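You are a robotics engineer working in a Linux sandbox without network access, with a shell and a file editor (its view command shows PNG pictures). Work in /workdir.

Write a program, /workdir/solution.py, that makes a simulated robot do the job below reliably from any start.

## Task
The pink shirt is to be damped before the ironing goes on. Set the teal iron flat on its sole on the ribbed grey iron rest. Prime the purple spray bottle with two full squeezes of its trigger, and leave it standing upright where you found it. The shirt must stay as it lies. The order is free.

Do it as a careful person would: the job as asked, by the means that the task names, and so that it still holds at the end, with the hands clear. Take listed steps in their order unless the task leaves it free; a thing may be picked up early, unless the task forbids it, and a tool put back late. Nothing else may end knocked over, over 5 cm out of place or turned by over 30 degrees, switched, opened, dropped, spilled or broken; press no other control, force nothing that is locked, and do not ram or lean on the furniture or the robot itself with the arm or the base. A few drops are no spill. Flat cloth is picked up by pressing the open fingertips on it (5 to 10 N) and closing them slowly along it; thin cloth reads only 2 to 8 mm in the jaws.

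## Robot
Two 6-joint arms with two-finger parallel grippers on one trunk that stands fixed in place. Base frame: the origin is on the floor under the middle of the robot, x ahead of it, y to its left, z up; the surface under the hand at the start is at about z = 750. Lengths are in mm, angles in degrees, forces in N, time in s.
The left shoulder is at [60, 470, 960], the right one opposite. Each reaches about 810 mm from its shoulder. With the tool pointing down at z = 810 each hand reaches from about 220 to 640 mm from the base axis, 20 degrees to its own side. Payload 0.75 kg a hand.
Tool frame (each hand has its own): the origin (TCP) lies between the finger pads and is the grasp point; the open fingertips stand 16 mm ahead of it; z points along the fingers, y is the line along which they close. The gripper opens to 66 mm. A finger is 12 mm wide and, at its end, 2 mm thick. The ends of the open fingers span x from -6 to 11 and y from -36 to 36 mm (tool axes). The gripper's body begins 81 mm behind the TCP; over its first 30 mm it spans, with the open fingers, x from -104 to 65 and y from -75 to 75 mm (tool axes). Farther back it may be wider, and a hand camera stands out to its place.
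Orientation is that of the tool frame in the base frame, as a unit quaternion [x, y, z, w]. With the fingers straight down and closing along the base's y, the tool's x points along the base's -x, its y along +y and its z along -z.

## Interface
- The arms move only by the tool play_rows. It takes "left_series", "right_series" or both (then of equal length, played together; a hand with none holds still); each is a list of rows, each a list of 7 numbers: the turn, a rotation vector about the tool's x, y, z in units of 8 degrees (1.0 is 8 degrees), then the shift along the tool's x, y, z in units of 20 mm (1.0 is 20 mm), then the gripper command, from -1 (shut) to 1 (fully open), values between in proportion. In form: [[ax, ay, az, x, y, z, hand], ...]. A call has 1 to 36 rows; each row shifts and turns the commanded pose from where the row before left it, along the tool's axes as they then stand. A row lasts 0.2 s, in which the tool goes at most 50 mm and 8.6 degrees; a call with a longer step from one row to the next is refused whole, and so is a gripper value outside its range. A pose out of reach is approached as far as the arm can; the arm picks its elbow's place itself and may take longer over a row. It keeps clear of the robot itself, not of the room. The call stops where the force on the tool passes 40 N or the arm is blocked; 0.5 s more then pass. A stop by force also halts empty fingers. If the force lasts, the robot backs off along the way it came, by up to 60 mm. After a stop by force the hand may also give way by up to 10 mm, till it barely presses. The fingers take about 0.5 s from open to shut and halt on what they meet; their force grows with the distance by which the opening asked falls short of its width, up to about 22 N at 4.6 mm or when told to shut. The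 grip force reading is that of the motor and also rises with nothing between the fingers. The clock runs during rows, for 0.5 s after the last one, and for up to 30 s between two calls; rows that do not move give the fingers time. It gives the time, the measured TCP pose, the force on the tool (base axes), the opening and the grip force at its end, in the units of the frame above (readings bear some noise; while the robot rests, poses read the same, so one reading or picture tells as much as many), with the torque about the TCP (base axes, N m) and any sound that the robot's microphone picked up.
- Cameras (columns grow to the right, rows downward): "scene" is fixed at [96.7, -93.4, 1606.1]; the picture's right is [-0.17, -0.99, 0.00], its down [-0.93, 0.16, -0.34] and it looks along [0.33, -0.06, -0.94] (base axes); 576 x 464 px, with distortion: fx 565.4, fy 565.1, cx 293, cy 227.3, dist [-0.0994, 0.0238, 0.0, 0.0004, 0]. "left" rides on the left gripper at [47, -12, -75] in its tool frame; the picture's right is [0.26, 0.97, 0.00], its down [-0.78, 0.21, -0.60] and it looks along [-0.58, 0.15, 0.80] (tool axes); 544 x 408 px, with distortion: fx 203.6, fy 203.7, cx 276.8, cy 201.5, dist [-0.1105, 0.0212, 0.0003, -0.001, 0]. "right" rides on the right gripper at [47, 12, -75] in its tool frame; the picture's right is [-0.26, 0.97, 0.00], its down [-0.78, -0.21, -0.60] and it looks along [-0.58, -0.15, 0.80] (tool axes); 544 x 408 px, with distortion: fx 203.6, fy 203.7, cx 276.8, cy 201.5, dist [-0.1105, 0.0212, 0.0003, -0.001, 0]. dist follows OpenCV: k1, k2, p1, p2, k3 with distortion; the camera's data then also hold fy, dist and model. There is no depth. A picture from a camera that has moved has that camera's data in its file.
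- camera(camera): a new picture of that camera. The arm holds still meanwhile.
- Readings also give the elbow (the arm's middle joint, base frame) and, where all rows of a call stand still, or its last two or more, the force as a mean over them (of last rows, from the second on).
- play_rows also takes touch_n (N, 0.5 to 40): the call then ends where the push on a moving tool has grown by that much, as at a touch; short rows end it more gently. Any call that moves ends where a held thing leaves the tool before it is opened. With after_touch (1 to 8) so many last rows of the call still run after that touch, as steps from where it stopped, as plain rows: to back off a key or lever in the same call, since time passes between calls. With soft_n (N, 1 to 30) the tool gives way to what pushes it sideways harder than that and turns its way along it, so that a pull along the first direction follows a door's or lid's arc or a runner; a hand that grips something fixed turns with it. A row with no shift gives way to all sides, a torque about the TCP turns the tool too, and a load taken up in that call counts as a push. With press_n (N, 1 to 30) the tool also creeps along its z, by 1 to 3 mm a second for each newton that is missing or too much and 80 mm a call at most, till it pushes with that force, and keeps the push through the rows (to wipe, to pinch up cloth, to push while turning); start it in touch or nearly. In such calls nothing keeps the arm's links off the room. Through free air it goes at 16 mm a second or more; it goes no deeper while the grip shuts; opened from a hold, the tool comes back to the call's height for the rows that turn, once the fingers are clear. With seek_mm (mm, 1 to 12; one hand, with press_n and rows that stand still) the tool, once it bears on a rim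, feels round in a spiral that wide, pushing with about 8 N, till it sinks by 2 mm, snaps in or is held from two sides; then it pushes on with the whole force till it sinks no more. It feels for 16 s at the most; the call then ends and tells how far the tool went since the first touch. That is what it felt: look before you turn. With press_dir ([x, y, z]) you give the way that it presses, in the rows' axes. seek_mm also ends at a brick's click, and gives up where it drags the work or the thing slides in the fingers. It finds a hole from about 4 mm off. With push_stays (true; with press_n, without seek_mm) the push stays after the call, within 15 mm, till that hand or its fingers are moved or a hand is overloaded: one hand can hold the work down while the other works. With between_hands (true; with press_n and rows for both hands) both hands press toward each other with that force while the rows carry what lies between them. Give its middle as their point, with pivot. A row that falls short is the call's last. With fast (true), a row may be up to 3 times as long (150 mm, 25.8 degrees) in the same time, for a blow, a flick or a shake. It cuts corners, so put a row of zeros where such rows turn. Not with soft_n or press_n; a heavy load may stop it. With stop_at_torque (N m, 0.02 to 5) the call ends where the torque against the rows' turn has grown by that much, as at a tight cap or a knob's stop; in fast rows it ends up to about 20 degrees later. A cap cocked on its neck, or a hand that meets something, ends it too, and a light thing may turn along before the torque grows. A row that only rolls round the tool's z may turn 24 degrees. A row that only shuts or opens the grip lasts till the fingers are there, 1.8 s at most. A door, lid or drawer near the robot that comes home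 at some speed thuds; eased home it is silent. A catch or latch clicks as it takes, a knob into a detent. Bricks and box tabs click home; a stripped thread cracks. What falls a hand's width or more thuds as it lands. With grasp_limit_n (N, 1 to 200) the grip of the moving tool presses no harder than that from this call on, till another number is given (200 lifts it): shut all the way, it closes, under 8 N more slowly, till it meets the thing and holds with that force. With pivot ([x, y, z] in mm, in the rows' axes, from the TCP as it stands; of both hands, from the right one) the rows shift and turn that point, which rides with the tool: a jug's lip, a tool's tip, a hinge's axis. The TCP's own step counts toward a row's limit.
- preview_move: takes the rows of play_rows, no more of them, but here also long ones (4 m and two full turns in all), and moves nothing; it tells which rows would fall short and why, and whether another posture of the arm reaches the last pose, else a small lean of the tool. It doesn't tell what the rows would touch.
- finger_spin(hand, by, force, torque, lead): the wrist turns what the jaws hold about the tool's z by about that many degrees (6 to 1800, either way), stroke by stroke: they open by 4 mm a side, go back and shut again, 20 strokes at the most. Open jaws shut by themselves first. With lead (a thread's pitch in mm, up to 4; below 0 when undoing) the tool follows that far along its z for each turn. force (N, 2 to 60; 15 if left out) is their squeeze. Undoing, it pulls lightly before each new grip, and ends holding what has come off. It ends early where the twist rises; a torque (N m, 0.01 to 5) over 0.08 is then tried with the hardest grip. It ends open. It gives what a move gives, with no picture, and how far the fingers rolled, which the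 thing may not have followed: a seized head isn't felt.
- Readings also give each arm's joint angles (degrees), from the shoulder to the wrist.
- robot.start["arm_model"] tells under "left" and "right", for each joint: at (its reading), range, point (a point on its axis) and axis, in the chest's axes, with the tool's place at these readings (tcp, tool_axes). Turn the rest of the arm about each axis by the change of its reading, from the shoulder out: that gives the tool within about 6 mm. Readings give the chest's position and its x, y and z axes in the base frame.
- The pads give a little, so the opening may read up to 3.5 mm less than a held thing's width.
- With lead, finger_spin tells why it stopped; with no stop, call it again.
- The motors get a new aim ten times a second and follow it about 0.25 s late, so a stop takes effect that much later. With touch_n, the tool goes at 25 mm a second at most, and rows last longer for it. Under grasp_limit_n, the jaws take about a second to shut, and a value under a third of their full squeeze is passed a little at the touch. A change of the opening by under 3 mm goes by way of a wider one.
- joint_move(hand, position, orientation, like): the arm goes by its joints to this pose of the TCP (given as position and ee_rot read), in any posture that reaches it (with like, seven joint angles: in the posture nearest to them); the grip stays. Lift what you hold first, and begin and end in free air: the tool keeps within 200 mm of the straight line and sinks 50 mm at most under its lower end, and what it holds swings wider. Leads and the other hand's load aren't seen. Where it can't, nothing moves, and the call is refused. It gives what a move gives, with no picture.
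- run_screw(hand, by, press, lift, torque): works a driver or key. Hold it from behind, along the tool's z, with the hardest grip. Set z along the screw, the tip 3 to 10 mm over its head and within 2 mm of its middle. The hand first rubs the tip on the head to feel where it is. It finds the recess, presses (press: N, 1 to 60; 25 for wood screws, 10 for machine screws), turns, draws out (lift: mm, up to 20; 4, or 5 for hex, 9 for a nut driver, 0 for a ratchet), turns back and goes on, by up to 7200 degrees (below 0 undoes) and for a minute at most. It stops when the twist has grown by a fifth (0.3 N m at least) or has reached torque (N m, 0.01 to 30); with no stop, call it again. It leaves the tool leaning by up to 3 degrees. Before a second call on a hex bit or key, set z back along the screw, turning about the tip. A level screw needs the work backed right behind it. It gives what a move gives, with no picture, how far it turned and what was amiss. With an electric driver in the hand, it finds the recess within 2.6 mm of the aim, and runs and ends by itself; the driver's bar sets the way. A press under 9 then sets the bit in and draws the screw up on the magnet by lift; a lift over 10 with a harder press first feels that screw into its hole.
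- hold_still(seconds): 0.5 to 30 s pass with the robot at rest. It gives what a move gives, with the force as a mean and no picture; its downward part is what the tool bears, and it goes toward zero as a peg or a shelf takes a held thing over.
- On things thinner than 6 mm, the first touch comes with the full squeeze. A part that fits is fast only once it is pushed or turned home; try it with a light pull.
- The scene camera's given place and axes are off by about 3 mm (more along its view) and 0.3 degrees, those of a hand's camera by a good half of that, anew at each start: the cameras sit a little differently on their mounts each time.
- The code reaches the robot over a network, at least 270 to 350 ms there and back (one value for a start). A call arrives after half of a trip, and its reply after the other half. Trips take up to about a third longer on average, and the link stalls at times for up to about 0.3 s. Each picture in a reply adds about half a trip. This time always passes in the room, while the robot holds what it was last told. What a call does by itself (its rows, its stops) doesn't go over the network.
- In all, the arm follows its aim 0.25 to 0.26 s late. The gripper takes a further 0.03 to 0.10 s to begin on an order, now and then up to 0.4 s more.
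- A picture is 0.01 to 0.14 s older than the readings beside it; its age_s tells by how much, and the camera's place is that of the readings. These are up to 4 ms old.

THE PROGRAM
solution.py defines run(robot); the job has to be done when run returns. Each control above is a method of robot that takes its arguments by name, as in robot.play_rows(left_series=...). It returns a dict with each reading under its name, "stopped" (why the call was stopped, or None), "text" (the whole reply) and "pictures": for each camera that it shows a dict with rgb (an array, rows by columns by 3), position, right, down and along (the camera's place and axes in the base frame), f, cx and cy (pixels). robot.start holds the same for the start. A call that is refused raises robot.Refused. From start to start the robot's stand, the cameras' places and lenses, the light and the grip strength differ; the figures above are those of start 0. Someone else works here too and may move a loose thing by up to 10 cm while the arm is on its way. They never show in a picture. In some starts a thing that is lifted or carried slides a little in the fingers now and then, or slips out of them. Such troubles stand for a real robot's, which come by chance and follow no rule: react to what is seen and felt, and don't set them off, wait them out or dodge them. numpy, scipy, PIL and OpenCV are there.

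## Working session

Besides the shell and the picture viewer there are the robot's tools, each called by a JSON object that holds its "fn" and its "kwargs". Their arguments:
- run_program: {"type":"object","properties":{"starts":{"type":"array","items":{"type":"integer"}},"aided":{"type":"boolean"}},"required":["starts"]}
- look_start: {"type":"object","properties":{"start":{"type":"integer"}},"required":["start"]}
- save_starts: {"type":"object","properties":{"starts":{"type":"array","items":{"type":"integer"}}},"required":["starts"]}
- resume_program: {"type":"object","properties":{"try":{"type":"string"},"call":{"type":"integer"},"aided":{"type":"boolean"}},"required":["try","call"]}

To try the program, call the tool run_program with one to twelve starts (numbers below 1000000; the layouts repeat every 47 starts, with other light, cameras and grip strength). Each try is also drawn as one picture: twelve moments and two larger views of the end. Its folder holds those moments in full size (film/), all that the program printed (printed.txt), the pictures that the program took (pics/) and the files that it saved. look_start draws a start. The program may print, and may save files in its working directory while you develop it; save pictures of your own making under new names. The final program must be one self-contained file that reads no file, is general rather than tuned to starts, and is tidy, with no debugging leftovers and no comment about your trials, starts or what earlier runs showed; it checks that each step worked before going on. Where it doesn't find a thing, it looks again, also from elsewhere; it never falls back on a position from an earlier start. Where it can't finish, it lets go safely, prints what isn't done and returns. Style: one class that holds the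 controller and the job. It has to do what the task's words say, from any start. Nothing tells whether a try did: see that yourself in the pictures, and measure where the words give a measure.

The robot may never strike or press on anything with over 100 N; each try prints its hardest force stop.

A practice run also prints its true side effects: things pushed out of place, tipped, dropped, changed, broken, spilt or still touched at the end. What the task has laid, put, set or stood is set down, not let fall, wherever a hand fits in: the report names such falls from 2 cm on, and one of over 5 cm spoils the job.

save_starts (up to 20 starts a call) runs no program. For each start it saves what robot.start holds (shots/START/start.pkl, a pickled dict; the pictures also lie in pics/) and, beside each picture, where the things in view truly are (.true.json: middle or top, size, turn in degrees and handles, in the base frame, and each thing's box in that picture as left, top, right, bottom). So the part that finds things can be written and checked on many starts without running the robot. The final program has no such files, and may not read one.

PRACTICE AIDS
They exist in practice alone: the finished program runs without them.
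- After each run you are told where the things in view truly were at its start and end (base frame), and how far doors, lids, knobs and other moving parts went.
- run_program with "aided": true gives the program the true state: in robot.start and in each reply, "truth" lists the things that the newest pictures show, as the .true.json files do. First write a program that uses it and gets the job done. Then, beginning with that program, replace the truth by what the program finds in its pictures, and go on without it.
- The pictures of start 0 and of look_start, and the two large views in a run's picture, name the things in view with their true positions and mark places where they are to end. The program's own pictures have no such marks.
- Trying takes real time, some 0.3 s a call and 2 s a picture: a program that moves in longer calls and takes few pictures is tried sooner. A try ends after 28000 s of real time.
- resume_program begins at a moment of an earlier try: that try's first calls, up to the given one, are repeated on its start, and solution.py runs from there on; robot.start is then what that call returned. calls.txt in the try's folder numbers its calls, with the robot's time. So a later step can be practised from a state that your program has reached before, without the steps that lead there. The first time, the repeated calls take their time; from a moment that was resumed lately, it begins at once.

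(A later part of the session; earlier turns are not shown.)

{"fn": "run_program", "kwargs": {"starts": [3001,3002,3003,3004,3005,3006,3007,3008,3009,3010,3011,3012], "aided": true}}

```text
start 3001: the program ran to its end; ended at 206 s after 106 calls; force stops 1, the hardest at 40 N; side effects: none; picture: runs/033_start3001/film.png
truly, at the start (base frame, mm): iron middle [510.0, -57.0, 817.0], turned 179.0 degrees; silicone iron rest middle [410.0, -180.0, 755.0], turned -90.0 degrees; linen spray trigger middle [500.0, 89.0, 930.0], turned to -0.0 degrees (shut 0.0, open 20.0); linen spray middle [500.0, 58.0, 862.0], turned -90.0 degrees; heat dial middle [525.0, -57.0, 817.0], turned to 0.0 degrees (shut 0.0, open 270.0); iron plug middle [360.0, -470.0, 755.0], turned 0.0 degrees; socket switch middle [432.0, -463.0, 752.0], turned to 12.0 degrees (shut -12.0, open 12.0); cord guard middle [652.0, -60.0, 842.0], turned to -10.0 degrees (shut -10.0, open 100.0)
truly, at the end (base frame, mm): iron middle [421.0, -178.0, 820.0], turned 90.0 degrees; silicone iron rest middle [409.0, -180.0, 755.0], turned -90.0 degrees; linen spray trigger middle [499.0, 94.0, 930.0], turned to -0.0 degrees (shut 0.0, open 20.0); cord guard middle [421.0, -317.0, 862.0], turned to -7.0 degrees (shut -10.0, open 100.0); iron plug middle [360.0, -470.0, 755.0], turned 0.0 degrees; socket switch middle [432.0, -463.0, 752.0], turned to 12.0 degrees (shut -12.0, open 12.0); heat dial middle [421.0, -193.0, 822.0], turned to 0.0 degrees (shut 0.0, open 270.0)
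truly, parts that move: linen spray trigger turns from 0 (shut) to 20 (open) degrees: -0 at the start, -0 to 20 on the way, -0 at the end; heat dial turns from 0 (shut) to 270 (open) degrees: 0 at the start, 0 to 0 on the way, 0 at the end; socket switch turns from -12 (shut) to 12 (open) degrees: 12 at the start, 12 to 12 on the way, 12 at the end; cord guard turns from -10 (shut) to 100 (open) degrees: -10 at the start, -10 to -2 on the way, -7 at the end
RES stale rest [ -9.1 -90.8]
Setback: stopped in row 6 (right hand): the force on the tool passed its limit at 40 N (the readings are from after the stop); the commanded pose is now the me
RES iron [  1.9 -11.5] bottle [-0.4  5.3 -0.1] squeezes 2 clicks 2

start 3002: the program ran to its end; ended at 158 s after 80 calls; force stops 0; side effects: none; picture: runs/033_start3002/film.png
truly, at the start (base frame, mm): iron middle [510.0, -7.0, 817.0], turned 179.0 degrees; silicone iron rest middle [410.0, -130.0, 755.0], turned -90.0 degrees; linen spray trigger middle [500.0, 139.0, 930.0], turned to -0.0 degrees (shut 0.0, open 20.0); linen spray middle [500.0, 108.0, 862.0], turned -90.0 degrees; heat dial middle [525.0, -7.0, 817.0], turned to 0.0 degrees (shut 0.0, open 270.0); iron plug middle [360.0, -420.0, 755.0], turned 0.0 degrees; cord guard middle [652.0, -10.0, 842.0], turned to -10.0 degrees (shut -10.0, open 100.0)
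truly, at the end (base frame, mm): iron middle [400.0, -132.0, 820.0], turned 92.0 degrees; silicone iron rest middle [410.0, -130.0, 755.0], turned -90.0 degrees; linen spray trigger middle [493.0, 150.0, 930.0], turned to -0.0 degrees (shut 0.0, open 20.0); cord guard middle [405.0, -271.0, 863.0], turned to -4.8 degrees (shut -10.0, open 100.0); iron plug middle [360.0, -420.0, 755.0], turned 0.0 degrees; socket switch middle [432.0, -413.0, 752.0], turned to 12.0 degrees (shut -12.0, open 12.0); heat dial middle [400.0, -147.0, 822.0], turned to 0.0 degrees (shut 0.0, open 270.0)
truly, parts that move: linen spray trigger turns from 0 (shut) to 20 (open) degrees: -0 at the start, -0 to 20 on the way, -0 at the end; heat dial turns from 0 (shut) to 270 (open) degrees: 0 at the start, 0 to 0 on the way, 0 at the end; cord guard turns from -10 (shut) to 100 (open) degrees: -10 at the start, -10 to -3.5 on the way, -4.8 at the end; socket switch turns from -12 (shut) to 12 (open) degrees: 12 at the start, 12 to 12 on the way, 12 at the end
RES stale late bottle [-88.6 -27.6]
Setback: the bottle has been moved
RES iron [-1.9 10.3] bottle [-3.9 11.   4.9] squeezes 2 clicks 2

start 3003: the program ran to its end; ended at 164 s after 79 calls; force stops 0; side effects: none; picture: runs/033_start3003/film.png
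truly, at the start (base frame, mm): iron middle [510.0, -57.0, 817.0], turned 179.0 degrees; silicone iron rest middle [410.0, -180.0, 755.0], turned -90.0 degrees; linen spray trigger middle [500.0, 89.0, 930.0], turned to -0.0 degrees (shut 0.0, open 20.0); linen spray middle [500.0, 58.0, 862.0], turned -90.0 degrees; heat dial middle [525.0, -57.0, 817.0], turned to 0.0 degrees (shut 0.0, open 270.0); iron plug middle [360.0, -470.0, 755.0], turned 0.0 degrees; socket switch middle [432.0, -463.0, 752.0], turned to 12.0 degrees (shut -12.0, open 12.0); cord guard middle [652.0, -60.0, 842.0], turned to -10.0 degrees (shut -10.0, open 100.0); iron cord middle [546.0, -409.0, 616.0]
truly, at the end (base frame, mm): iron middle [405.0, -177.0, 820.0], turned 89.0 degrees; silicone iron rest middle [410.0, -180.0, 755.0], turned -90.0 degrees; linen spray trigger middle [495.0, 91.0, 930.0], turned to -0.0 degrees (shut 0.0, open 20.0); cord guard middle [403.0, -316.0, 863.0], turned to -3.9 degrees (shut -10.0, open 100.0); iron plug middle [360.0, -470.0, 755.0], turned 0.0 degrees; socket switch middle [432.0, -463.0, 752.0], turned to 12.0 degrees (shut -12.0, open 12.0); heat dial middle [405.0, -192.0, 822.0], turned to 0.0 degrees (shut 0.0, open 270.0)
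truly, parts that move: linen spray trigger turns from 0 (shut) to 20 (open) degrees: -0 at the start, -0 to 20 on the way, -0 at the end; heat dial turns from 0 (shut) to 270 (open) degrees: 0 at the start, 0 to 0 on the way, 0 at the end; socket switch turns from -12 (shut) to 12 (open) degrees: 12 at the start, 12 to 12 on the way, 12 at the end; cord guard turns from -10 (shut) to 100 (open) degrees: -10 at the start, -10 to -2.3 on the way, -3.9 at the end
RES stale late bottle [35.8  0.4]
Setback: the bottle has been moved
RES iron [4.5 4. ] bottle [-1.8  1.5  4.1] squeezes 2 clicks 2

start 3004: the program ran to its end; ended at 187 s after 81 calls; force stops 0; side effects: none; picture: runs/033_start3004/film.png
truly, at the start (base frame, mm): iron middle [510.0, -7.0, 817.0], turned 179.0 degrees; silicone iron rest middle [410.0, -130.0, 755.0], turned -90.0 degrees; linen spray trigger middle [500.0, 139.0, 930.0], turned to -0.0 degrees (shut 0.0, open 20.0); linen spray middle [500.0, 108.0, 862.0], turned -90.0 degrees; heat dial middle [525.0, -7.0, 817.0], turned to 0.0 degrees (shut 0.0, open 270.0); cord guard middle [652.0, -10.0, 842.0], turned to -10.0 degrees (shut -10.0, open 100.0); iron plug middle [360.0, -420.0, 755.0], turned 0.0 degrees; socket switch middle [432.0, -413.0, 752.0], turned to 12.0 degrees (shut -12.0, open 12.0)
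truly, at the end (base frame, mm): iron middle [420.0, -143.0, 820.0], turned 90.0 degrees; silicone iron rest middle [409.0, -128.0, 755.0], turned -90.0 degrees; linen spray trigger middle [500.0, 147.0, 930.0], turned to -0.0 degrees (shut 0.0, open 20.0); cord guard middle [419.0, -281.0, 861.0], turned to -7.6 degrees (shut -10.0, open 100.0); iron plug middle [360.0, -420.0, 755.0], turned 0.0 degrees; socket switch middle [432.0, -413.0, 752.0], turned to 12.0 degrees (shut -12.0, open 12.0); heat dial middle [420.0, -158.0, 822.0], turned to 0.0 degrees (shut 0.0, open 270.0)
truly, parts that move: linen spray trigger turns from 0 (shut) to 20 (open) degrees: -0 at the start, -0 to 20 on the way, -0 at the end; heat dial turns from 0 (shut) to 270 (open) degrees: 0 at the start, 0 to 0 on the way, 0 at the end; cord guard turns from -10 (shut) to 100 (open) degrees: -10 at the start, -10 to -5.4 on the way, -7.6 at the end; socket switch turns from -12 (shut) to 12 (open) degrees: 12 at the start, 12 to 12 on the way, 12 at the end
RES stale iron [70.8 21.8]
Setback: found no way to carry the iron to its rest
RES iron [-14.  -10.2] bottle [-0.3  8.  -0.2] squeezes 2 clicks 2

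start 3005: the program ran to its end; ended at 185 s after 88 calls; force stops 0; side effects: none; picture: runs/033_start3005/film.png
truly, at the start (base frame, mm): iron middle [510.0, -57.0, 817.0], turned 179.0 degrees; silicone iron rest middle [410.0, -180.0, 755.0], turned -90.0 degrees; linen spray trigger middle [500.0, 89.0, 930.0], turned to -0.0 degrees (shut 0.0, open 20.0); heat dial middle [525.0, -57.0, 817.0], turned to 0.0 degrees (shut 0.0, open 270.0); linen spray middle [500.0, 58.0, 862.0], turned -90.0 degrees; iron plug middle [360.0, -470.0, 755.0], turned 0.0 degrees; cord guard middle [652.0, -60.0, 842.0], turned to -10.0 degrees (shut -10.0, open 100.0); socket switch middle [432.0, -463.0, 752.0], turned to 12.0 degrees (shut -12.0, open 12.0)
truly, at the end (base frame, mm): iron middle [411.0, -185.0, 820.0], turned 93.0 degrees; silicone iron rest middle [410.0, -181.0, 755.0], turned -90.0 degrees; linen spray trigger middle [499.0, 96.0, 930.0], turned to -0.0 degrees (shut 0.0, open 20.0); cord guard middle [418.0, -324.0, 862.0], turned to -6.3 degrees (shut -10.0, open 100.0); iron plug middle [360.0, -470.0, 755.0], turned 0.0 degrees; socket switch middle [432.0, -463.0, 752.0], turned to 12.0 degrees (shut -12.0, open 12.0); heat dial middle [412.0, -200.0, 822.0], turned to 0.0 degrees (shut 0.0, open 270.0)
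truly, parts that move: linen spray trigger turns from 0 (shut) to 20 (open) degrees: -0 at the start, -0 to 20 on the way, -0 at the end; heat dial turns from 0 (shut) to 270 (open) degrees: 0 at the start, 0 to 0 on the way, 0 at the end; cord guard turns from -10 (shut) to 100 (open) degrees: -10 at the start, -10 to -3.4 on the way, -6.3 at the end; socket switch turns from -12 (shut) to 12 (open) degrees: 12 at the start, 12 to 12 on the way, 12 at the end
RES stale bottle [-98.5   8.6]
Setback: the bottle has been moved
RES iron [-2.8 -0.3] bottle [-0.6  6.9  0.9] squeezes 2 clicks 2

start 3006: the program ran to its end; ended at 158 s after 77 calls; force stops 0; side effects: none; picture: runs/033_start3006/film.png
truly, at the start (base frame, mm): iron middle [510.0, -7.0, 817.0], turned 179.0 degrees; silicone iron rest middle [410.0, -130.0, 755.0], turned -90.0 degrees; linen spray trigger middle [500.0, 139.0, 930.0], turned to -0.0 degrees (shut 0.0, open 20.0); linen spray middle [500.0, 108.0, 862.0], turned -90.0 degrees; heat dial middle [525.0, -7.0, 817.0], turned to 0.0 degrees (shut 0.0, open 270.0); cord guard middle [652.0, -10.0, 842.0], turned to -10.0 degrees (shut -10.0, open 100.0); iron plug middle [360.0, -420.0, 755.0], turned 0.0 degrees; socket switch middle [432.0, -413.0, 752.0], turned to 12.0 degrees (shut -12.0, open 12.0)
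truly, at the end (base frame, mm): iron middle [410.0, -139.0, 820.0], turned 91.0 degrees; silicone iron rest middle [410.0, -130.0, 755.0], turned -90.0 degrees; linen spray trigger middle [498.0, 146.0, 930.0], turned to -0.0 degrees (shut 0.0, open 20.0); cord guard middle [412.0, -278.0, 862.0], turned to -6.0 degrees (shut -10.0, open 100.0); iron plug middle [360.0, -420.0, 755.0], turned 0.0 degrees; socket switch middle [432.0, -413.0, 752.0], turned to 12.0 degrees (shut -12.0, open 12.0); heat dial middle [410.0, -154.0, 822.0], turned to 0.0 degrees (shut 0.0, open 270.0)
truly, parts that move: linen spray trigger turns from 0 (shut) to 20 (open) degrees: -0 at the start, -0 to 20 on the way, -0 at the end; heat dial turns from 0 (shut) to 270 (open) degrees: 0 at the start, 0 to 0 on the way, 0 at the end; cord guard turns from -10 (shut) to 100 (open) degrees: -10 at the start, -10 to -6 on the way, -6 at the end; socket switch turns from -12 (shut) to 12 (open) degrees: 12 at the start, 12 to 12 on the way, 12 at the end
RES stale late bottle [-27.   24.9]
Setback: the bottle has been moved
RES iron [-8.7 -0.8] bottle [-2.1  6.6 -0.3] squeezes 2 clicks 2

start 3007: the program ran to its end; ended at 192 s after 81 calls; force stops 0; side effects: none; picture: runs/033_start3007/film.png
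truly, at the start (base frame, mm): iron middle [510.0, -7.0, 817.0], turned 179.0 degrees; silicone iron rest middle [410.0, -130.0, 755.0], turned -90.0 degrees; linen spray trigger middle [500.0, 139.0, 930.0], turned to -0.0 degrees (shut 0.0, open 20.0); heat dial middle [525.0, -7.0, 817.0], turned to 0.0 degrees (shut 0.0, open 270.0); linen spray middle [500.0, 108.0, 862.0], turned -90.0 degrees; cord guard middle [652.0, -10.0, 842.0], turned to -10.0 degrees (shut -10.0, open 100.0); iron plug middle [360.0, -420.0, 755.0], turned 0.0 degrees; socket switch middle [432.0, -413.0, 752.0], turned to 12.0 degrees (shut -12.0, open 12.0)
truly, at the end (base frame, mm): iron middle [409.0, -140.0, 820.0], turned 92.0 degrees; silicone iron rest middle [409.0, -131.0, 755.0], turned -90.0 degrees; linen spray trigger middle [494.0, 148.0, 930.0], turned to -0.0 degrees (shut 0.0, open 20.0); cord guard middle [413.0, -279.0, 862.0], turned to -7.2 degrees (shut -10.0, open 100.0); iron plug middle [360.0, -420.0, 755.0], turned 0.0 degrees; socket switch middle [432.0, -413.0, 752.0], turned to 12.0 degrees (shut -12.0, open 12.0); heat dial middle [410.0, -155.0, 822.0], turned to 0.0 degrees (shut 0.0, open 270.0)
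truly, parts that move: linen spray trigger turns from 0 (shut) to 20 (open) degrees: -0 at the start, -0 to 20 on the way, -0 at the end; heat dial turns from 0 (shut) to 270 (open) degrees: 0 at the start, 0 to 0 on the way, 0 at the end; cord guard turns from -10 (shut) to 100 (open) degrees: -10 at the start, -10 to -2.4 on the way, -7.2 at the end; socket switch turns from -12 (shut) to 12 (open) degrees: 12 at the start, 12 to 12 on the way, 12 at the end
RES stale iron [90.  -5.7]
Setback: the iron has been moved
RES iron [-5.3 -0.6] bottle [-2.3  9.   4.7] squeezes 2 clicks 2

start 3008: the program ran to its end; ended at 257 s after 125 calls; force stops 0; side effects: none; picture: runs/033_start3008/film.png
truly, at the start (base frame, mm): iron middle [460.0, -107.0, 817.0], turned 179.0 degrees; silicone iron rest middle [360.0, -230.0, 755.0], turned -90.0 degrees; linen spray trigger middle [450.0, 39.0, 930.0], turned to -0.0 degrees (shut 0.0, open 20.0); linen spray middle [450.0, 8.0, 862.0], turned -90.0 degrees; heat dial middle [475.0, -107.0, 817.0], turned to 0.0 degrees (shut 0.0, open 270.0); cord guard middle [602.0, -110.0, 842.0], turned to -10.0 degrees (shut -10.0, open 100.0); iron plug middle [310.0, -520.0, 755.0], turned 0.0 degrees; socket switch middle [382.0, -513.0, 752.0], turned to 12.0 degrees (shut -12.0, open 12.0)
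truly, at the end (base frame, mm): iron middle [370.0, -233.0, 820.0], turned 91.0 degrees; silicone iron rest middle [359.0, -230.0, 755.0], turned -90.0 degrees; linen spray trigger middle [448.0, 47.0, 930.0], turned to -0.0 degrees (shut 0.0, open 20.0); cord guard middle [373.0, -372.0, 862.0], turned to -6.5 degrees (shut -10.0, open 100.0); iron plug middle [310.0, -520.0, 755.0], turned 0.0 degrees; socket switch middle [382.0, -513.0, 752.0], turned to 12.0 degrees (shut -12.0, open 12.0); heat dial middle [370.0, -248.0, 822.0], turned to 0.0 degrees (shut 0.0, open 270.0)
truly, parts that move: linen spray trigger turns from 0 (shut) to 20 (open) degrees: -0 at the start, -0 to 20 on the way, -0 at the end; heat dial turns from 0 (shut) to 270 (open) degrees: 0 at the start, 0 to 0 on the way, 0 at the end; cord guard turns from -10 (shut) to 100 (open) degrees: -10 at the start, -10 to -5.4 on the way, -6.5 at the end; socket switch turns from -12 (shut) to 12 (open) degrees: 12 at the start, 12 to 12 on the way, 12 at the end
Setback: stopped in row 1 (right hand): the held thing left the tool; the commanded pose is now the measured one
Setback: stopped in row 7 (right hand): the held thing left the tool; the commanded pose is now the measured one
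RES stale late bottle [50.3 -8. ]
Setback: the bottle has been moved
RES iron [ -2.5 -10.1] bottle [-1.8  8.2  0.1] squeezes 2 clicks 2

start 3009: the program ran to its end; ended at 226 s after 109 calls; force stops 0; side effects: none; picture: runs/033_start3009/film.png
truly, at the start (base frame, mm): iron middle [560.0, -7.0, 817.0], turned 179.0 degrees; silicone iron rest middle [460.0, -130.0, 755.0], turned -90.0 degrees; linen spray trigger middle [550.0, 139.0, 930.0], turned to -0.0 degrees (shut 0.0, open 20.0); heat dial middle [575.0, -7.0, 817.0], turned to 0.0 degrees (shut 0.0, open 270.0); iron plug middle [410.0, -420.0, 755.0], turned 0.0 degrees; linen spray middle [550.0, 108.0, 862.0], turned -90.0 degrees; socket switch middle [482.0, -413.0, 752.0], turned to 12.0 degrees (shut -12.0, open 12.0); cord guard middle [702.0, -10.0, 842.0], turned to -10.0 degrees (shut -10.0, open 100.0)
truly, at the end (base frame, mm): iron middle [462.0, -133.0, 820.0], turned 90.0 degrees; silicone iron rest middle [460.0, -130.0, 755.0], turned -90.0 degrees; linen spray trigger middle [548.0, 146.0, 930.0], turned to -0.0 degrees (shut 0.0, open 20.0); iron plug middle [410.0, -420.0, 755.0], turned 0.0 degrees; cord guard middle [461.0, -272.0, 861.0], turned to -7.6 degrees (shut -10.0, open 100.0); socket switch middle [482.0, -413.0, 752.0], turned to 12.0 degrees (shut -12.0, open 12.0)
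truly, parts that move: linen spray trigger turns from 0 (shut) to 20 (open) degrees: -0 at the start, -0 to 20 on the way, -0 at the end; heat dial turns from 0 (shut) to 270 (open) degrees: 0 at the start, 0 to 0 on the way, 0 at the end; socket switch turns from -12 (shut) to 12 (open) degrees: 12 at the start, 12 to 12 on the way, 12 at the end; cord guard turns from -10 (shut) to 100 (open) degrees: -10 at the start, -10 to -7.4 on the way, -7.6 at the end
RES stale late bottle [49.8 82.1]
Setback: the bottle has been moved
RES iron [-3.3 -3.5] bottle [-1.2  7.1  1.3] squeezes 2 clicks 2

start 3010: the program ran to its end; ended at 197 s after 98 calls; force stops 0; side effects: none; picture: runs/033_start3010/film.png
truly, at the start (base frame, mm): iron middle [560.0, -57.0, 817.0], turned 179.0 degrees; silicone iron rest middle [460.0, -180.0, 755.0], turned -90.0 degrees; linen spray trigger middle [550.0, 89.0, 930.0], turned to -0.0 degrees (shut 0.0, open 20.0); linen spray middle [550.0, 58.0, 862.0], turned -90.0 degrees; heat dial middle [575.0, -57.0, 817.0], turned to 0.0 degrees (shut 0.0, open 270.0); iron plug middle [410.0, -470.0, 755.0], turned 0.0 degrees; socket switch middle [482.0, -463.0, 752.0], turned to 12.0 degrees (shut -12.0, open 12.0); cord guard middle [702.0, -60.0, 842.0], turned to -10.0 degrees (shut -10.0, open 100.0)
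truly, at the end (base frame, mm): iron middle [453.0, -186.0, 820.0], turned 89.0 degrees; silicone iron rest middle [460.0, -180.0, 755.0], turned -90.0 degrees; linen spray trigger middle [549.0, 93.0, 930.0], turned to -0.0 degrees (shut 0.0, open 20.0); cord guard middle [452.0, -325.0, 862.0], turned to -6.8 degrees (shut -10.0, open 100.0); iron plug middle [410.0, -470.0, 755.0], turned 0.0 degrees; socket switch middle [482.0, -463.0, 752.0], turned to 12.0 degrees (shut -12.0, open 12.0); heat dial middle [453.0, -201.0, 822.0], turned to 0.0 degrees (shut 0.0, open 270.0)
truly, parts that move: linen spray trigger turns from 0 (shut) to 20 (open) degrees: -0 at the start, -0 to 20 on the way, -0 at the end; heat dial turns from 0 (shut) to 270 (open) degrees: 0 at the start, 0 to 0 on the way, 0 at the end; socket switch turns from -12 (shut) to 12 (open) degrees: 12 at the start, 12 to 12 on the way, 12 at the end; cord guard turns from -10 (shut) to 100 (open) degrees: -10 at the start, -10 to -6.8 on the way, -6.8 at the end
RES stale rest [ 22.3 -92. ]
Setback: the rest has been moved
RES iron [-4.9  6.1] bottle [-0.7  3.7  0.7] squeezes 2 clicks 2

start 3011: the program ran to its end; ended at 194 s after 98 calls; force stops 1, the hardest at 40 N; side effects: none; picture: runs/033_start3011/film.png
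truly, at the start (base frame, mm): iron middle [460.0, -57.0, 817.0], turned 179.0 degrees; silicone iron rest middle [360.0, -180.0, 755.0], turned -90.0 degrees; linen spray trigger middle [450.0, 89.0, 930.0], turned to -0.0 degrees (shut 0.0, open 20.0); linen spray middle [450.0, 58.0, 862.0], turned -90.0 degrees; heat dial middle [475.0, -57.0, 817.0], turned to 0.0 degrees (shut 0.0, open 270.0); cord guard middle [602.0, -60.0, 842.0], turned to -10.0 degrees (shut -10.0, open 100.0); iron plug middle [310.0, -470.0, 755.0], turned 0.0 degrees; socket switch middle [382.0, -463.0, 752.0], turned to 12.0 degrees (shut -12.0, open 12.0)
truly, at the end (base frame, mm): iron middle [359.0, -178.0, 820.0], turned 94.0 degrees; silicone iron rest middle [359.0, -181.0, 755.0], turned -90.0 degrees; linen spray trigger middle [449.0, 99.0, 930.0], turned to -0.0 degrees (shut 0.0, open 20.0); cord guard middle [368.0, -317.0, 862.0], turned to -6.0 degrees (shut -10.0, open 100.0); iron plug middle [310.0, -470.0, 755.0], turned 0.0 degrees; socket switch middle [382.0, -463.0, 752.0], turned to 12.0 degrees (shut -12.0, open 12.0); heat dial middle [360.0, -193.0, 822.0], turned to 0.0 degrees (shut 0.0, open 270.0)
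truly, parts that move: linen spray trigger turns from 0 (shut) to 20 (open) degrees: -0 at the start, -0 to 20 on the way, -0 at the end; heat dial turns from 0 (shut) to 270 (open) degrees: 0 at the start, 0 to 0 on the way, 0 at the end; cord guard turns from -10 (shut) to 100 (open) degrees: -10 at the start, -10 to -5.6 on the way, -6 at the end; socket switch turns from -12 (shut) to 12 (open) degrees: 12 at the start, 12 to 12 on the way, 12 at the end
RES stale rest [ 36.1 -90.7]
Setback: stopped in row 4 (right hand): the force on the tool passed its limit at 40 N (the readings are from after the stop); the commanded pose is now the me
RES iron [2.9 0.4] bottle [-1.5 10.2 -0.5] squeezes 2 clicks 2

start 3012: the program ran to its end; ended at 150 s after 74 calls; force stops 0; side effects: none; picture: runs/033_start3012/film.png
truly, at the start (base frame, mm): iron middle [510.0, -57.0, 817.0], turned 179.0 degrees; silicone iron rest middle [410.0, -180.0, 755.0], turned -90.0 degrees; linen spray trigger middle [500.0, 89.0, 930.0], turned to -0.0 degrees (shut 0.0, open 20.0); heat dial middle [525.0, -57.0, 817.0], turned to 0.0 degrees (shut 0.0, open 270.0); linen spray middle [500.0, 58.0, 862.0], turned -90.0 degrees; iron plug middle [360.0, -470.0, 755.0], turned 0.0 degrees; socket switch middle [432.0, -463.0, 752.0], turned to 12.0 degrees (shut -12.0, open 12.0); cord guard middle [652.0, -60.0, 842.0], turned to -10.0 degrees (shut -10.0, open 100.0)
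truly, at the end (base frame, mm): iron middle [411.0, -187.0, 820.0], turned 89.0 degrees; silicone iron rest middle [410.0, -181.0, 755.0], turned -90.0 degrees; linen spray trigger middle [498.0, 95.0, 930.0], turned to -0.0 degrees (shut 0.0, open 20.0); cord guard middle [407.0, -326.0, 863.0], turned to -4.9 degrees (shut -10.0, open 100.0); iron plug middle [360.0, -470.0, 755.0], turned 0.0 degrees; socket switch middle [432.0, -463.0, 752.0], turned to 12.0 degrees (shut -12.0, open 12.0); heat dial middle [410.0, -202.0, 822.0], turned to 0.0 degrees (shut 0.0, open 270.0)
truly, parts that move: linen spray trigger turns from 0 (shut) to 20 (open) degrees: -0 at the start, -0 to 20 on the way, -0 at the end; heat dial turns from 0 (shut) to 270 (open) degrees: 0 at the start, 0 to 0 on the way, 0 at the end; socket switch turns from -12 (shut) to 12 (open) degrees: 12 at the start, 12 to 12 on the way, 12 at the end; cord guard turns from -10 (shut) to 100 (open) degrees: -10 at the start, -10 to -4.2 on the way, -4.9 at the end
RES stale late bottle [-71.   12.8]
Setback: the bottle has been moved
RES iron [-4.5 -0.7] bottle [-1.   5.7  0.9] squeezes 2 clicks 2
```

```bash
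cd /workdir && for s in 3001 3011; do echo "=== $s"; grep -n -E "PLAN|check_unmoved|Setback|RES" runs/033_start$s/log.txt | cut -c1-200 | head -8; n=$(grep -n "^Setback" runs/033_start$s/log.txt | head -1 | cut -d: -f1); grep -E "^  \. " <(head -n $n runs/033_start$s/log.txt) | tail -4 | cut -c1-260; done
```

```text
=== 3001
9:RES stale rest [ -9.1 -90.8]
11:PLAN right [-35.  40.   0.] 11 [ 406.6 -269.3  761. ] yaw 89.8 tilt 0.0
25:PIC 4 scene check_unmoved<take_iron<move_iron  I[510, -57, 817] y179 t6 z745 B[500, 58, 862] y-90 t0 R[410, -180, 755] y-90 t0 trig -0.0
49:Setback: stopped in row 6 (right hand): the force on the tool passed its limit at 40 N (the readings are from after the stop); the commanded pose is now the measured one
71:PLAN right [-40.  15.   0.] 6 [ 415.4 -178.6  761. ] yaw 90.2 tilt 0.0
86:PIC 14 scene check_unmoved<take_iron<move_iron  I[499, -112, 818] y142 t6 z745 B[500, 58, 862] y-90 t0 R[409, -180, 755] y-90 t0 trig -0.0
139:PLAN ('left', 1, 0)
141:PIC 22 scene check_unmoved<prime_bottle  I[421, -178, 820] y90 t0 z761 B[500, 58, 862] y-90 t0 R[409, -180, 755] y-90 t0 trig -0.0
  . 37.6 settle<carry_iron<move_iron r n6 [536.3 -70.8 877.5] F [ 0 -2 -8] w 29.4 33.0 [ 43.8  35.6  85.7 -44.3  17.6 -72.8]  I[517, -73, 835] y163 t8 z763 B[500, 58, 862] y-90 t0 R[410, -180, 755] y-90 t0 trig -0.0 
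  . 40.4 settle<carry_iron<move_iron r n5 [536.9 -82.  879.4] F [  4   6 -10] w 29.4 32.8 [ 45.5  35.6  85.7 -56.1  24.4 -54.8]  I[519, -81, 838] y154 t8 z763 B[500, 58, 862] y-90 t0 R[410, -180, 755] y-90 t0 trig -0.0 
  . 43.0 settle<carry_iron<move_iron r n5 [533.8 -95.5 880.7] F [ 4  5 -7] w 29.4 32.9 [ 47.2  35.6  85.8 -61.   32.2 -43.7]  I[516, -92, 839] y145 t8 z763 B[500, 58, 862] y-90 t0 R[410, -180, 755] y-90 t0 trig -0.0 
  . 45.5 settle<carry_iron<move_iron r n11 [ 516.  -120.4  859.7] F [-10 -12   0] w 29.5 33.0 [ 47.5  34.2  92.2 -65.   33.5 -35.9]  I[494, -112, 823] y143 t8 z753 B[500, 58, 862] y-90 t0 R[410, -180, 755] y-90 t0 trig -0.0 ['stopped in row 6 (right hand): the
=== 3011
9:RES stale rest [ 36.1 -90.7]
11:PLAN right [-35.  30.   0.] 11 [ 399.5 -271.2  761. ] yaw 90.0 tilt 0.0
25:PIC 4 scene check_unmoved<take_iron<move_iron  I[460, -57, 817] y179 t6 z745 B[450, 58, 862] y-90 t0 R[360, -180, 755] y-90 t0 trig -0.0
39:Setback: stopped in row 4 (right hand): the force on the tool passed its limit at 40 N (the readings are from after the stop); the commanded pose is now the measured one
61:PLAN right [-35.  25.   0.] 8 [ 362.8 -180.8  761. ] yaw 90.1 tilt 0.0
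76:PIC 12 scene check_unmoved<take_iron<move_iron  I[462, -77, 817] y163 t5 z745 B[450, 58, 862] y-90 t0 R[359, -180, 755] y-90 t0 trig -0.0
133:PLAN ('left', 1, 0)
135:PIC 22 scene check_unmoved<prime_bottle  I[359, -178, 820] y94 t0 z761 B[450, 58, 862] y-90 t0 R[359, -181, 755] y-90 t0 trig -0.0
  . 32.6 take_iron<move_iron r n3 [485.8 -53.2 846.6] F [0 0 0] w 29.0 32.8 [  42.9   35.5   88.2   14.3   18.6 -138.5]  I[461, -56, 817] y178 t6 z745 B[450, 58, 862] y-90 t0 R[360, -180, 755] y-90 t0 trig -0.0 
  . 35.8 carry_iron<move_iron r n8 [481.1 -76.5 847.6] F [ 6  7 -1] w 29.0 32.6 [  43.6   32.2   94.4   -6.2   14.6 -111.9]  I[454, -73, 818] y170 t6 z747 B[450, 58, 862] y-90 t0 R[360, -180, 755] y-90 t0 trig -0.0 
  . 38.6 settle<carry_iron<move_iron r n6 [491.2 -69.1 868.7] F [ -2  -3 -13] w 29.0 33.2 [  43.7   32.2   88.8   -6.6   21.6 -111.1]  I[468, -66, 836] y166 t2 z773 B[450, 58, 862] y-90 t0 R[360, -180, 755] y-90 t0 trig -0.0 
  . 40.9 settle<carry_iron<move_iron r n7 [480.6 -85.2 850.9] F [-12 -13   0] w 29.0 33.2 [  44.    31.6   93.3  -13.5   20.1 -101.2]  I[455, -80, 819] y162 t4 z751 B[450, 58, 862] y-90 t0 R[360, -180, 755] y-90 t0 trig -0.0 ['stopped in row 4 (right hand): th
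```

```bash
cd /workdir && cat src/geom.py src/arm.py
```

```text
def unit(v):
    return np.asarray(v, float) / np.linalg.norm(v)


def ramp(x, low, high):
    return np.clip((x - low) / (high - low), 0, 1)


def shift(x=0.0, y=0.0, z=0.0):
    pose = np.eye(4)
    pose[:3, 3] = x, y, z
    return pose


def turn(x=0.0, y=0.0, z=0.0):
    pose = np.eye(4)
    pose[:3, :3] = cv2.Rodrigues(np.radians(np.array([x, y, z], float)))[0]
    return pose


def frame(place, axes):
    pose = shift(*place)
    pose[:3, :3] = Rotation.from_matrix(axes).as_matrix()
    return pose


def inverse(pose):
    return np.linalg.inv(pose)


def carry(pose, points):
    return np.asarray(points, float) @ pose[:3, :3].T + pose[:3, 3]


def tilt(pose):
    return np.degrees(np.arccos(np.clip(pose[2, 2], -1, 1)))


def difference(pose, start):
    """The shift and the turn, in base axes, that take start to pose."""
    rotation = Rotation.from_matrix(pose[:3, :3] @ start[:3, :3].T)
    return np.r_[pose[:3, 3] - start[:3, 3], rotation.as_rotvec(degrees=True)]


def moved(pose, step):
    """The pose after a step of the kind that difference() gives."""
    result = turn(*step[3:]) @ pose
    result[:3, 3] = pose[:3, 3] + step[:3]
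    return result


def skin(grid, colours):
    """Outward-facing quads over a grid of closed rings, with both ends capped."""
    caps = [[ring.mean(0) + (ring - ring.mean(0)) * k for k in (0, 0.4, 0.75)] for ring in grid[[0, -1]]]
    grid = np.concatenate([caps[0], grid, caps[1][::-1]])
    quads = np.stack([grid[:-1, :-1], grid[1:, :-1], grid[1:, 1:], grid[:-1, 1:]], 2)
    colours = np.broadcast_to(colours, quads.shape[:2]).ravel()
    quads = quads.reshape(-1, 4, 3)
    volume = np.sum(np.cross(quads[:, 2] - quads[:, 0], quads[:, 3] - quads[:, 1]) * quads.mean(1))
    return (quads if volume > 0 else quads[:, ::-1]), colours


def divide(rows, parts, smooth=False):
    """Put further rows between each row and the next."""
    at = np.arange(len(rows))
    curve = CubicSpline(at, rows) if smooth else make_interp_spline(at, rows, k=1)
    return curve(np.linspace(0, at[-1], at[-1] * parts + 1))


def loft(curves, colours, along, around, smooth=False):
    half = divide(divide(np.array(curves, float), around).swapaxes(0, 1), along, smooth)
    colours = np.repeat(np.broadcast_to(colours, len(curves) - 1), around)
    return skin(np.concatenate([half, half[:, -2::-1] * [1, -1, 1]], 1), np.r_[colours, colours[::-1]])


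def lathe(rings, colour, along):
    z, length, width, power = divide(np.array(rings, float), along).T[:, :, None]
    angle = np.linspace(0, 2 * np.pi, 29)
    radius = (np.abs(np.cos(angle)) ** power + np.abs(np.sin(angle)) ** power) ** (-1 / power)
    return skin(np.stack([length * radius * np.cos(angle), width * radius * np.sin(angle), z + 0 * angle], 2), colour)


def slab(cuts, colour, along, around):
    curves = [[(cut[end][0], cut[2] * out, cut[end][1]) for cut in cuts]
              for end, out in ((0, 0), (0, 1), (1, 1), (1, 0))]
    return loft(curves, colour, along, around)


def join(*parts):
    return tuple(np.concatenate(column) for column in zip(*parts))


def iron_shape():
    return join(loft(IRON_BODY, [OTHER, OTHER, TEAL, TEAL, TEAL, OTHER, OTHER], 5, 2, True),
                loft(IRON_HANDLE, [OTHER, OTHER, TEAL, TEAL, TEAL], 5, 1, True),
                loft(IRON_POST, OTHER, 3, 2), loft(IRON_REAR, OTHER, 4, 4),
                loft(IRON_HEEL, TEAL, 1, 4), loft(IRON_CORD_GUARD, VAGUE, 4, 1))


def bottle_shape():
    return join(lathe(BOTTLE_BODY, PURPLE, 3), lathe(BOTTLE_COLLAR, ORANGE, 3), lathe(BOTTLE_STEM, ORANGE, 3),
                slab(BOTTLE_HEAD, [OTHER, WHITE, WHITE], 4, 3), slab(BOTTLE_NOZZLE, ORANGE, 2, 2),
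                slab(BOTTLE_TRIGGER, ORANGE, 4, 1))


def rest_shape():
    return slab(REST_SLAB, GREY, 16, 4)


def finger_shape(opening):
    rings = np.array(FINGER, float)[:, [0, 1, 2, 3, 0]] + [0, opening / 2, 0]
    grid = divide(divide(rings.swapaxes(0, 1), 3).swapaxes(0, 1), 6)
    colours = np.where(np.arange(len(grid) + 5) < 8, BLACK, VAGUE)[:, None]
    return join(skin(grid, colours), skin(grid * [1, -1, 1], colours))


def likeness(rgb, colour):
    """How far pixels have this colour, from 1 down to -1 for what may plainly border on it."""
    red, green, blue = np.moveaxis(np.asarray(rgb, np.float32), -1, 0)
    top = np.maximum(np.maximum(red, green), blue) + 10
    low = np.minimum(np.minimum(red, green), blue)
    if colour == GREY:
        grey = ramp((blue - red) / top, -0.15, -0.05) * ramp(low / top, 0.4, 0.55) * ramp(top, 35, 55)
        return grey * ramp(top, 235, 215) - ramp((red - blue) / top, 0.12, 0.3)
    if colour == TEAL:
        share = ramp((np.minimum(green, blue) - red) / top, 0.18, 0.38)
    elif colour == PURPLE:
        share = (ramp((blue - green) / top, 0.05, 0.2) * ramp((red - green) / top, 0.02, 0.1)
                 * ramp(low / top, 0.7, 0.58))
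    elif colour == BLACK:
        share = ramp(top - low, 50, 32) * ramp(top, 170, 120)
    elif colour == WHITE:
        share = ramp(low / top, 0.62, 0.78) * ramp(top, 80, 130)
    else:
        share = ramp((red - blue) / top, 0.3, 0.5) * ramp(green / top, 0.35, 0.5)
    return 2 * share - 1


def camera_pose(picture):
    return frame(picture["position"], np.column_stack([picture["right"], picture["down"], picture["along"]]))


def project(picture, points):
    seen = carry(inverse(camera_pose(picture)), points)
    x, y = np.moveaxis(np.clip(seen[..., :2] / np.maximum(seen[..., 2:], 1), -4, 4), -1, 0)
    k1, k2, p1, p2, k3 = picture["dist"]
    r = x * x + y * y
    radial = 1 + r * (k1 + r * (k2 + r * k3))
    return np.stack([picture["cx"] + picture["f"] * (x * radial + 2 * p1 * x * y + p2 * (r + 2 * x * x)),
                     picture["cy"] + picture["fy"] * (y * radial + 2 * p2 * x * y + p1 * (r + 2 * y * y))], -1)


def sight_lines(picture, pixels):
    lens = np.array([[picture["f"], 0, picture["cx"]], [0, picture["fy"], picture["cy"]], [0, 0, 1]])
    flat = cv2.undistortPointsIter(np.asarray(pixels, float).reshape(-1, 1, 2), lens, np.array(picture["dist"]),
                                   None, None, (cv2.TERM_CRITERIA_COUNT, 30, 0)).reshape(-1, 2)
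    lines = np.c_[flat, np.ones(len(flat))] @ camera_pose(picture)[:3, :3].T
    return lines / np.linalg.norm(lines, axis=1, keepdims=True)


def sample(picture, pixels):
    pixels = pixels.astype(np.float32)
    return cv2.remap(picture["rgb"].astype(np.float32), pixels[..., 0], pixels[..., 1], cv2.INTER_LINEAR,
                     borderMode=cv2.BORDER_REPLICATE)


def render(picture, shape, pose, zoom=1):
    """For each pixel the number of the quad seen there (-1 for none); also each quad's distance."""
    quads = carry(pose, shape[0])
    offset = quads.mean(1) - picture["position"]
    distance = np.linalg.norm(offset, axis=1)
    facing = np.sum(np.cross(quads[:, 2] - quads[:, 0], quads[:, 3] - quads[:, 1]) * offset, 1) < 0
    shown = np.flatnonzero(facing & (offset @ picture["along"] > 0.35 * distance + 5))
    shown = shown[np.argsort(-distance[shown])]
    corners = np.rint(((project(picture, quads[shown]) + 0.5) * zoom - 0.5) * 16).astype(np.int32)
    canvas = np.full(np.multiply(picture["rgb"].shape[:2], zoom), -1, np.int16)
    for number, polygon in zip(shown.tolist(), corners):
        cv2.fillConvexPoly(canvas, polygon, number, cv2.LINE_8, 4)
    return canvas, distance


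def outline(picture, shape, pose, zoom=3):
    """Points on the borders of the shape's colours: pixel, outward normal, place, colour; the share not hidden."""
    canvas, distance = render(picture, shape, pose, zoom)
    paint = np.r_[shape[1], 0].astype(np.uint8)[canvas]
    distance = np.r_[distance, np.inf]
    limit = np.array(canvas.shape[::-1]) - 1
    rows = [np.zeros((0, 6))]
    for colour in set(shape[1].tolist()) - {OTHER, VAGUE}:
        mask = cv2.morphologyEx((paint == colour).astype(np.uint8), cv2.MORPH_OPEN, np.ones((3, 3)))
        for chain in cv2.findContours(mask, cv2.RETR_LIST, cv2.CHAIN_APPROX_NONE)[0]:
            chain = chain[:, 0]
            tangent = (np.roll(chain, -2 * zoom, 0) - np.roll(chain, 2 * zoom, 0))[::3 * zoom]
            chain, span = chain[::3 * zoom], np.linalg.norm(tangent, axis=1, keepdims=True)
            normal = tangent[:, ::-1] * [-1, 1] / np.maximum(span, 1)
            x, y = np.clip(np.rint(chain + 2 * zoom * normal), 0, limit).astype(int).T
            quad = canvas[chain[:, 1], chain[:, 0]]
            good = ((span[:, 0] > 3.4 * zoom) & ~np.isin(paint[y, x], (colour, VAGUE))
                    & np.all((chain > 4 * zoom) & (chain < limit - 4 * zoom), 1))
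            quad = np.where(distance[canvas[y, x]] < distance[quad] - 8, canvas[y, x], quad)
            rows.append(np.c_[(chain + 0.5) / zoom - 0.5, normal, np.full(len(quad), colour), quad][good])
    rows = np.concatenate(rows)
    shown = picture["hidden"][rows[:, 1].astype(int), rows[:, 0].astype(int)] == 0
    rows = rows[shown]
    pixel, quad = rows[:, :2], rows[:, 5].astype(int)
    place = picture["position"] + sight_lines(picture, pixel) * distance[quad, None] if len(rows) else rows[:, :3]
    return pixel, rows[:, 2:4], place, rows[:, 4].astype(int), len(rows) / max(len(shown), 1)


def find_edges(picture, pixel, normal, colour, reach):
    """How far along each normal that colour really ends, and whether such an edge was seen."""
    steps = np.arange(-reach - 3, reach + 3.1, 0.5)
    strip = sample(picture, pixel[:, None] + steps[:, None] * normal[:, None])
    like = np.zeros(strip.shape[:2])
    for each in set(colour.tolist()):
        like[colour == each] = likeness(strip[colour == each], each)
    slope = np.linalg.norm(strip[:, 2:] - strip[:, :-2], axis=2)
    inside = np.maximum(like[:, :-12], like[:, 3:-9])
    outside = np.minimum(like[:, 12:], like[:, 9:-3])
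    contrast = ramp(np.linalg.norm(strip[:, 9:-3] - strip[:, 3:-9], axis=2), 25, 70)
    contrast *= np.isin(colour, (WHITE, ORANGE))[:, None]
    fitting = ramp(inside, -0.2, 0.6) * np.maximum(ramp(-outside, -0.2, 0.6), 0.7 * contrast)
    score = fitting * np.sqrt(slope[:, 5:-5]) * np.exp(-(steps[6:-6] / reach) ** 2)
    best, row = score.argmax(1), np.arange(len(pixel))
    near = best[:, None] + 5 + np.arange(-3, 4)
    weight = slope[row[:, None], near] ** 2 + 1e-6
    offset = np.sum(weight * steps[near + 1], 1) / weight.sum(1)
    return offset, (fitting[row, best] > 0.4) & (slope[row, best + 5] > 5)


def edge_slopes(picture, normal, place, centre):
    """Pixels by which each edge point goes outward for each part of a step of the pose."""
    along = np.stack([np.sum((project(picture, place + axis) - project(picture, place - axis)) * normal, 1)
                      for axis in np.eye(3) / 2], 1)
    return np.c_[along, np.radians(np.cross(place - centre, along))]


def fit(picture, shape, guess, spread, reaches=(10, 7, 4, 3, 2.5), start=None):
    """The pose near guess (give or take spread) that matches the picture, and the share of edges met."""
    pose = guess if start is None else start
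    prior = 1 / np.broadcast_to(spread, 6) ** 2.0
    share = 0.0
    for reach in reaches:
        pixel, normal, place, colour, _ = outline(picture, shape, pose, 3 if reach < 5 else 2)
        if len(pixel) < 15:
            return pose, 0.0
        offset, seen = find_edges(picture, pixel, normal, colour, reach)
        slopes = edge_slopes(picture, normal, place, pose[:3, 3])
        drift, step = difference(pose, guess), np.zeros(6)
        for scale in np.geomspace(reach, max(0.6, reach / 5), 6):
            weight = seen / (1 + ((offset - slopes @ step) / scale) ** 2) ** 2 / (2 * scale) ** 2
            weighted = slopes.T * weight
            step = np.linalg.solve(weighted @ slopes + np.diag(prior), weighted @ offset - prior * drift)
        pose = moved(pose, step)
        share = np.mean((seen & (np.abs(offset - slopes @ step) < 1.2))[colour != ORANGE])
    return pose, share


def colour_map(picture, colour):
    """The likeness of each pixel to a colour; nothing is known of what the robot hides."""
    maps = picture["maps"]
    if colour not in maps:
        like = likeness(cv2.GaussianBlur(picture["rgb"], (0, 0), 0.8), colour)
        maps[colour] = cv2.GaussianBlur(like, (0, 0), 1.2) * (1 - picture["hidden"])
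    return maps[colour]


def slide(picture, shape, pose, reach, level=False):
    """The pose shifted by up to reach pixels (level, or across the view) to suit the colours, and how well."""
    pixel, normal, place, colour, _ = outline(picture, shape, pose, 2)
    if len(pixel) < 15:
        return pose, 0.0
    steps = np.arange(-reach, reach + 1, 2)
    score = np.zeros((len(steps), len(steps)))
    for each in set(colour.tolist()) - {ORANGE}:  # wood passes for orange
        like = np.pad(colour_map(picture, each), reach + 8)
        for depth, sign in ((-4, 1), (-1.5, 1), (2, -1), (5, -1)):
            for x, y in np.rint(pixel + depth * normal + 8)[colour == each].astype(int):
                score += sign * like[y:y + 2 * reach + 1:2, x:x + 2 * reach + 1:2]
    row, column = np.unravel_index(score.argmax(), score.shape)
    middle = place.mean(0)
    line = sight_lines(picture, project(picture, middle) + steps[[column, row]])[0]
    offset = middle - picture["position"]
    depth = offset[2] / min(line[2], -0.1) if level else np.linalg.norm(offset)
    return shift(*(line * depth - offset)) @ pose, score.max() / (4 * len(pixel))


def track(picture, shape, guess, spread, reach):
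    """Like fit, for a guess that may be reach pixels off; the spread counts from the shape's middle."""
    middle = shape[0].mean((0, 1))
    shape, guess = (shape[0] - middle, shape[1]), guess @ shift(*middle)
    pose, share = fit(picture, shape, guess, spread, start=slide(picture, shape, guess, reach)[0])
    pose, share = fit(picture, shape, pose, spread, reaches=(6, 4, 3, 2.5))
    return pose @ shift(*-middle), share


def search(picture, shape, colour, spread, guesses):
    """Look all over a picture for a shape that stands on the table: its pose and the share of edges met."""
    like = np.maximum(colour_map(picture, colour), 0)
    if colour == GREY:
        brightness = np.log(cv2.GaussianBlur(picture["rgb"].mean(2), (0, 0), 0.8) + 20)
        like = like * np.minimum(np.hypot(*np.gradient(brightness)), 0.04)
    like = cv2.GaussianBlur(like, (0, 0), 18)
    height = TABLE + shape[0][shape[1] == colour][..., 2].mean()
    trials = []
    while like.max() > 0 and len(trials) < 72:
        pixel = np.unravel_index(like.argmax(), like.shape)[::-1]
        like[like < 0.2 * like.max()] = 0
        cv2.circle(like, tuple(map(int, pixel)), 50, 0, -1)
        line = sight_lines(picture, pixel)[0]
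        x, y, _ = picture["position"] + line * (height - picture["position"][2]) / min(line[2], -0.1)
        if 150 < x < 850 and abs(y) < 600:
            trials += [slide(picture, shape, shift(x, y, TABLE) @ turn(z=yaw), 36, True) for yaw in range(0, 360, 15)]
    trials.sort(key=lambda trial: -trial[1] * in_view(picture, shape, trial[0]))
    starts = guesses + [pose for pose, _ in trials[:4]]
    fits = [fit(picture, shape, fit(picture, shape, pose, spread)[0], spread) for pose in starts]
    return max([(pose, share * in_view(picture, shape, pose)) for pose, share in fits],
               key=lambda result: result[1], default=(None, 0.0))


def in_view(picture, shape, pose):
    """The share of the shape's outline that is neither outside the picture nor hidden."""
    pixels = project(picture, surface(shape, pose))
    inside = np.mean(np.all((pixels > 0) & (pixels < picture["rgb"].shape[1::-1]), 1))
    return inside * outline(picture, shape, pose, 2)[-1]


def hiding(picture, mask, rim):
    """The picture with this mask, widened to a rim of so many pixels, added to what is hidden in it."""
    mask = cv2.dilate(mask.astype(np.uint8), np.ones((rim, rim)))
    return dict(picture, hidden=mask | picture.get("hidden", 0), maps={})


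def between(start, end, millimetres, degrees):
    """Poses along the straight way from start to end, no farther apart than this."""
    step = difference(end, start)
    count = int(max(np.linalg.norm(step[:3]) / millimetres, np.linalg.norm(step[3:]) / degrees)) + 1
    return [moved(start, step * (i + 1) / count) for i in range(count)]


def through(poses, millimetres, degrees):
    return [pose for start, end in zip(poses, poses[1:]) for pose in between(start, end, millimetres, degrees)]


def arm_pose(model, joints):
    """The tool's pose at these joint angles, with a point on each joint's axis and that axis."""
    pose, points, axes = np.eye(4), [], []
    for point, axis, angle in zip(np.array(model["point"]), np.array(model["axis"]), joints - model["at"]):
        points.append(carry(pose, point))
        axes.append(pose[:3, :3] @ axis)
        pose = pose @ shift(*point) @ turn(*axis * angle) @ shift(*-point)
    return pose @ frame(model["tcp"], np.transpose(model["tool_axes"])), np.array(points), np.array(axes)


def solve_joints(model, target, joints):
    """Joint angles near these that bring the tool to the target, and by how much it is missed."""
    for _ in range(20):
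        pose, points, axes = arm_pose(model, joints)
        error = difference(target, pose) * [1, 1, 1, 3, 3, 3]
        if np.linalg.norm(error) < 0.05:
            break
        slopes = np.c_[np.radians(np.cross(axes, pose[:3, 3] - points)), 3 * axes]
        step = slopes @ np.linalg.solve(slopes.T @ slopes + 0.02 * np.eye(6), error)
        joints = joints + step * min(1, 20 / np.abs(step).max())
    return joints, np.linalg.norm(error)


def hand_clearance(tool, points, opening=FULL_OPENING):
    """The least distance from these points to the gripper."""
    points = carry(inverse(tool), points)
    points[:, 1] = np.abs(points[:, 1])
    spread = np.array([0, opening / 2, 0])
    boxes = [(low + spread, high + spread) for low, high in FINGER_BOXES] + BODY_BOXES
    return min(np.linalg.norm(points - np.clip(points, low, high), axis=1).min() for low, high in boxes)


def surface(shape, pose):
    return carry(pose, shape[0][::5].mean(1))
```

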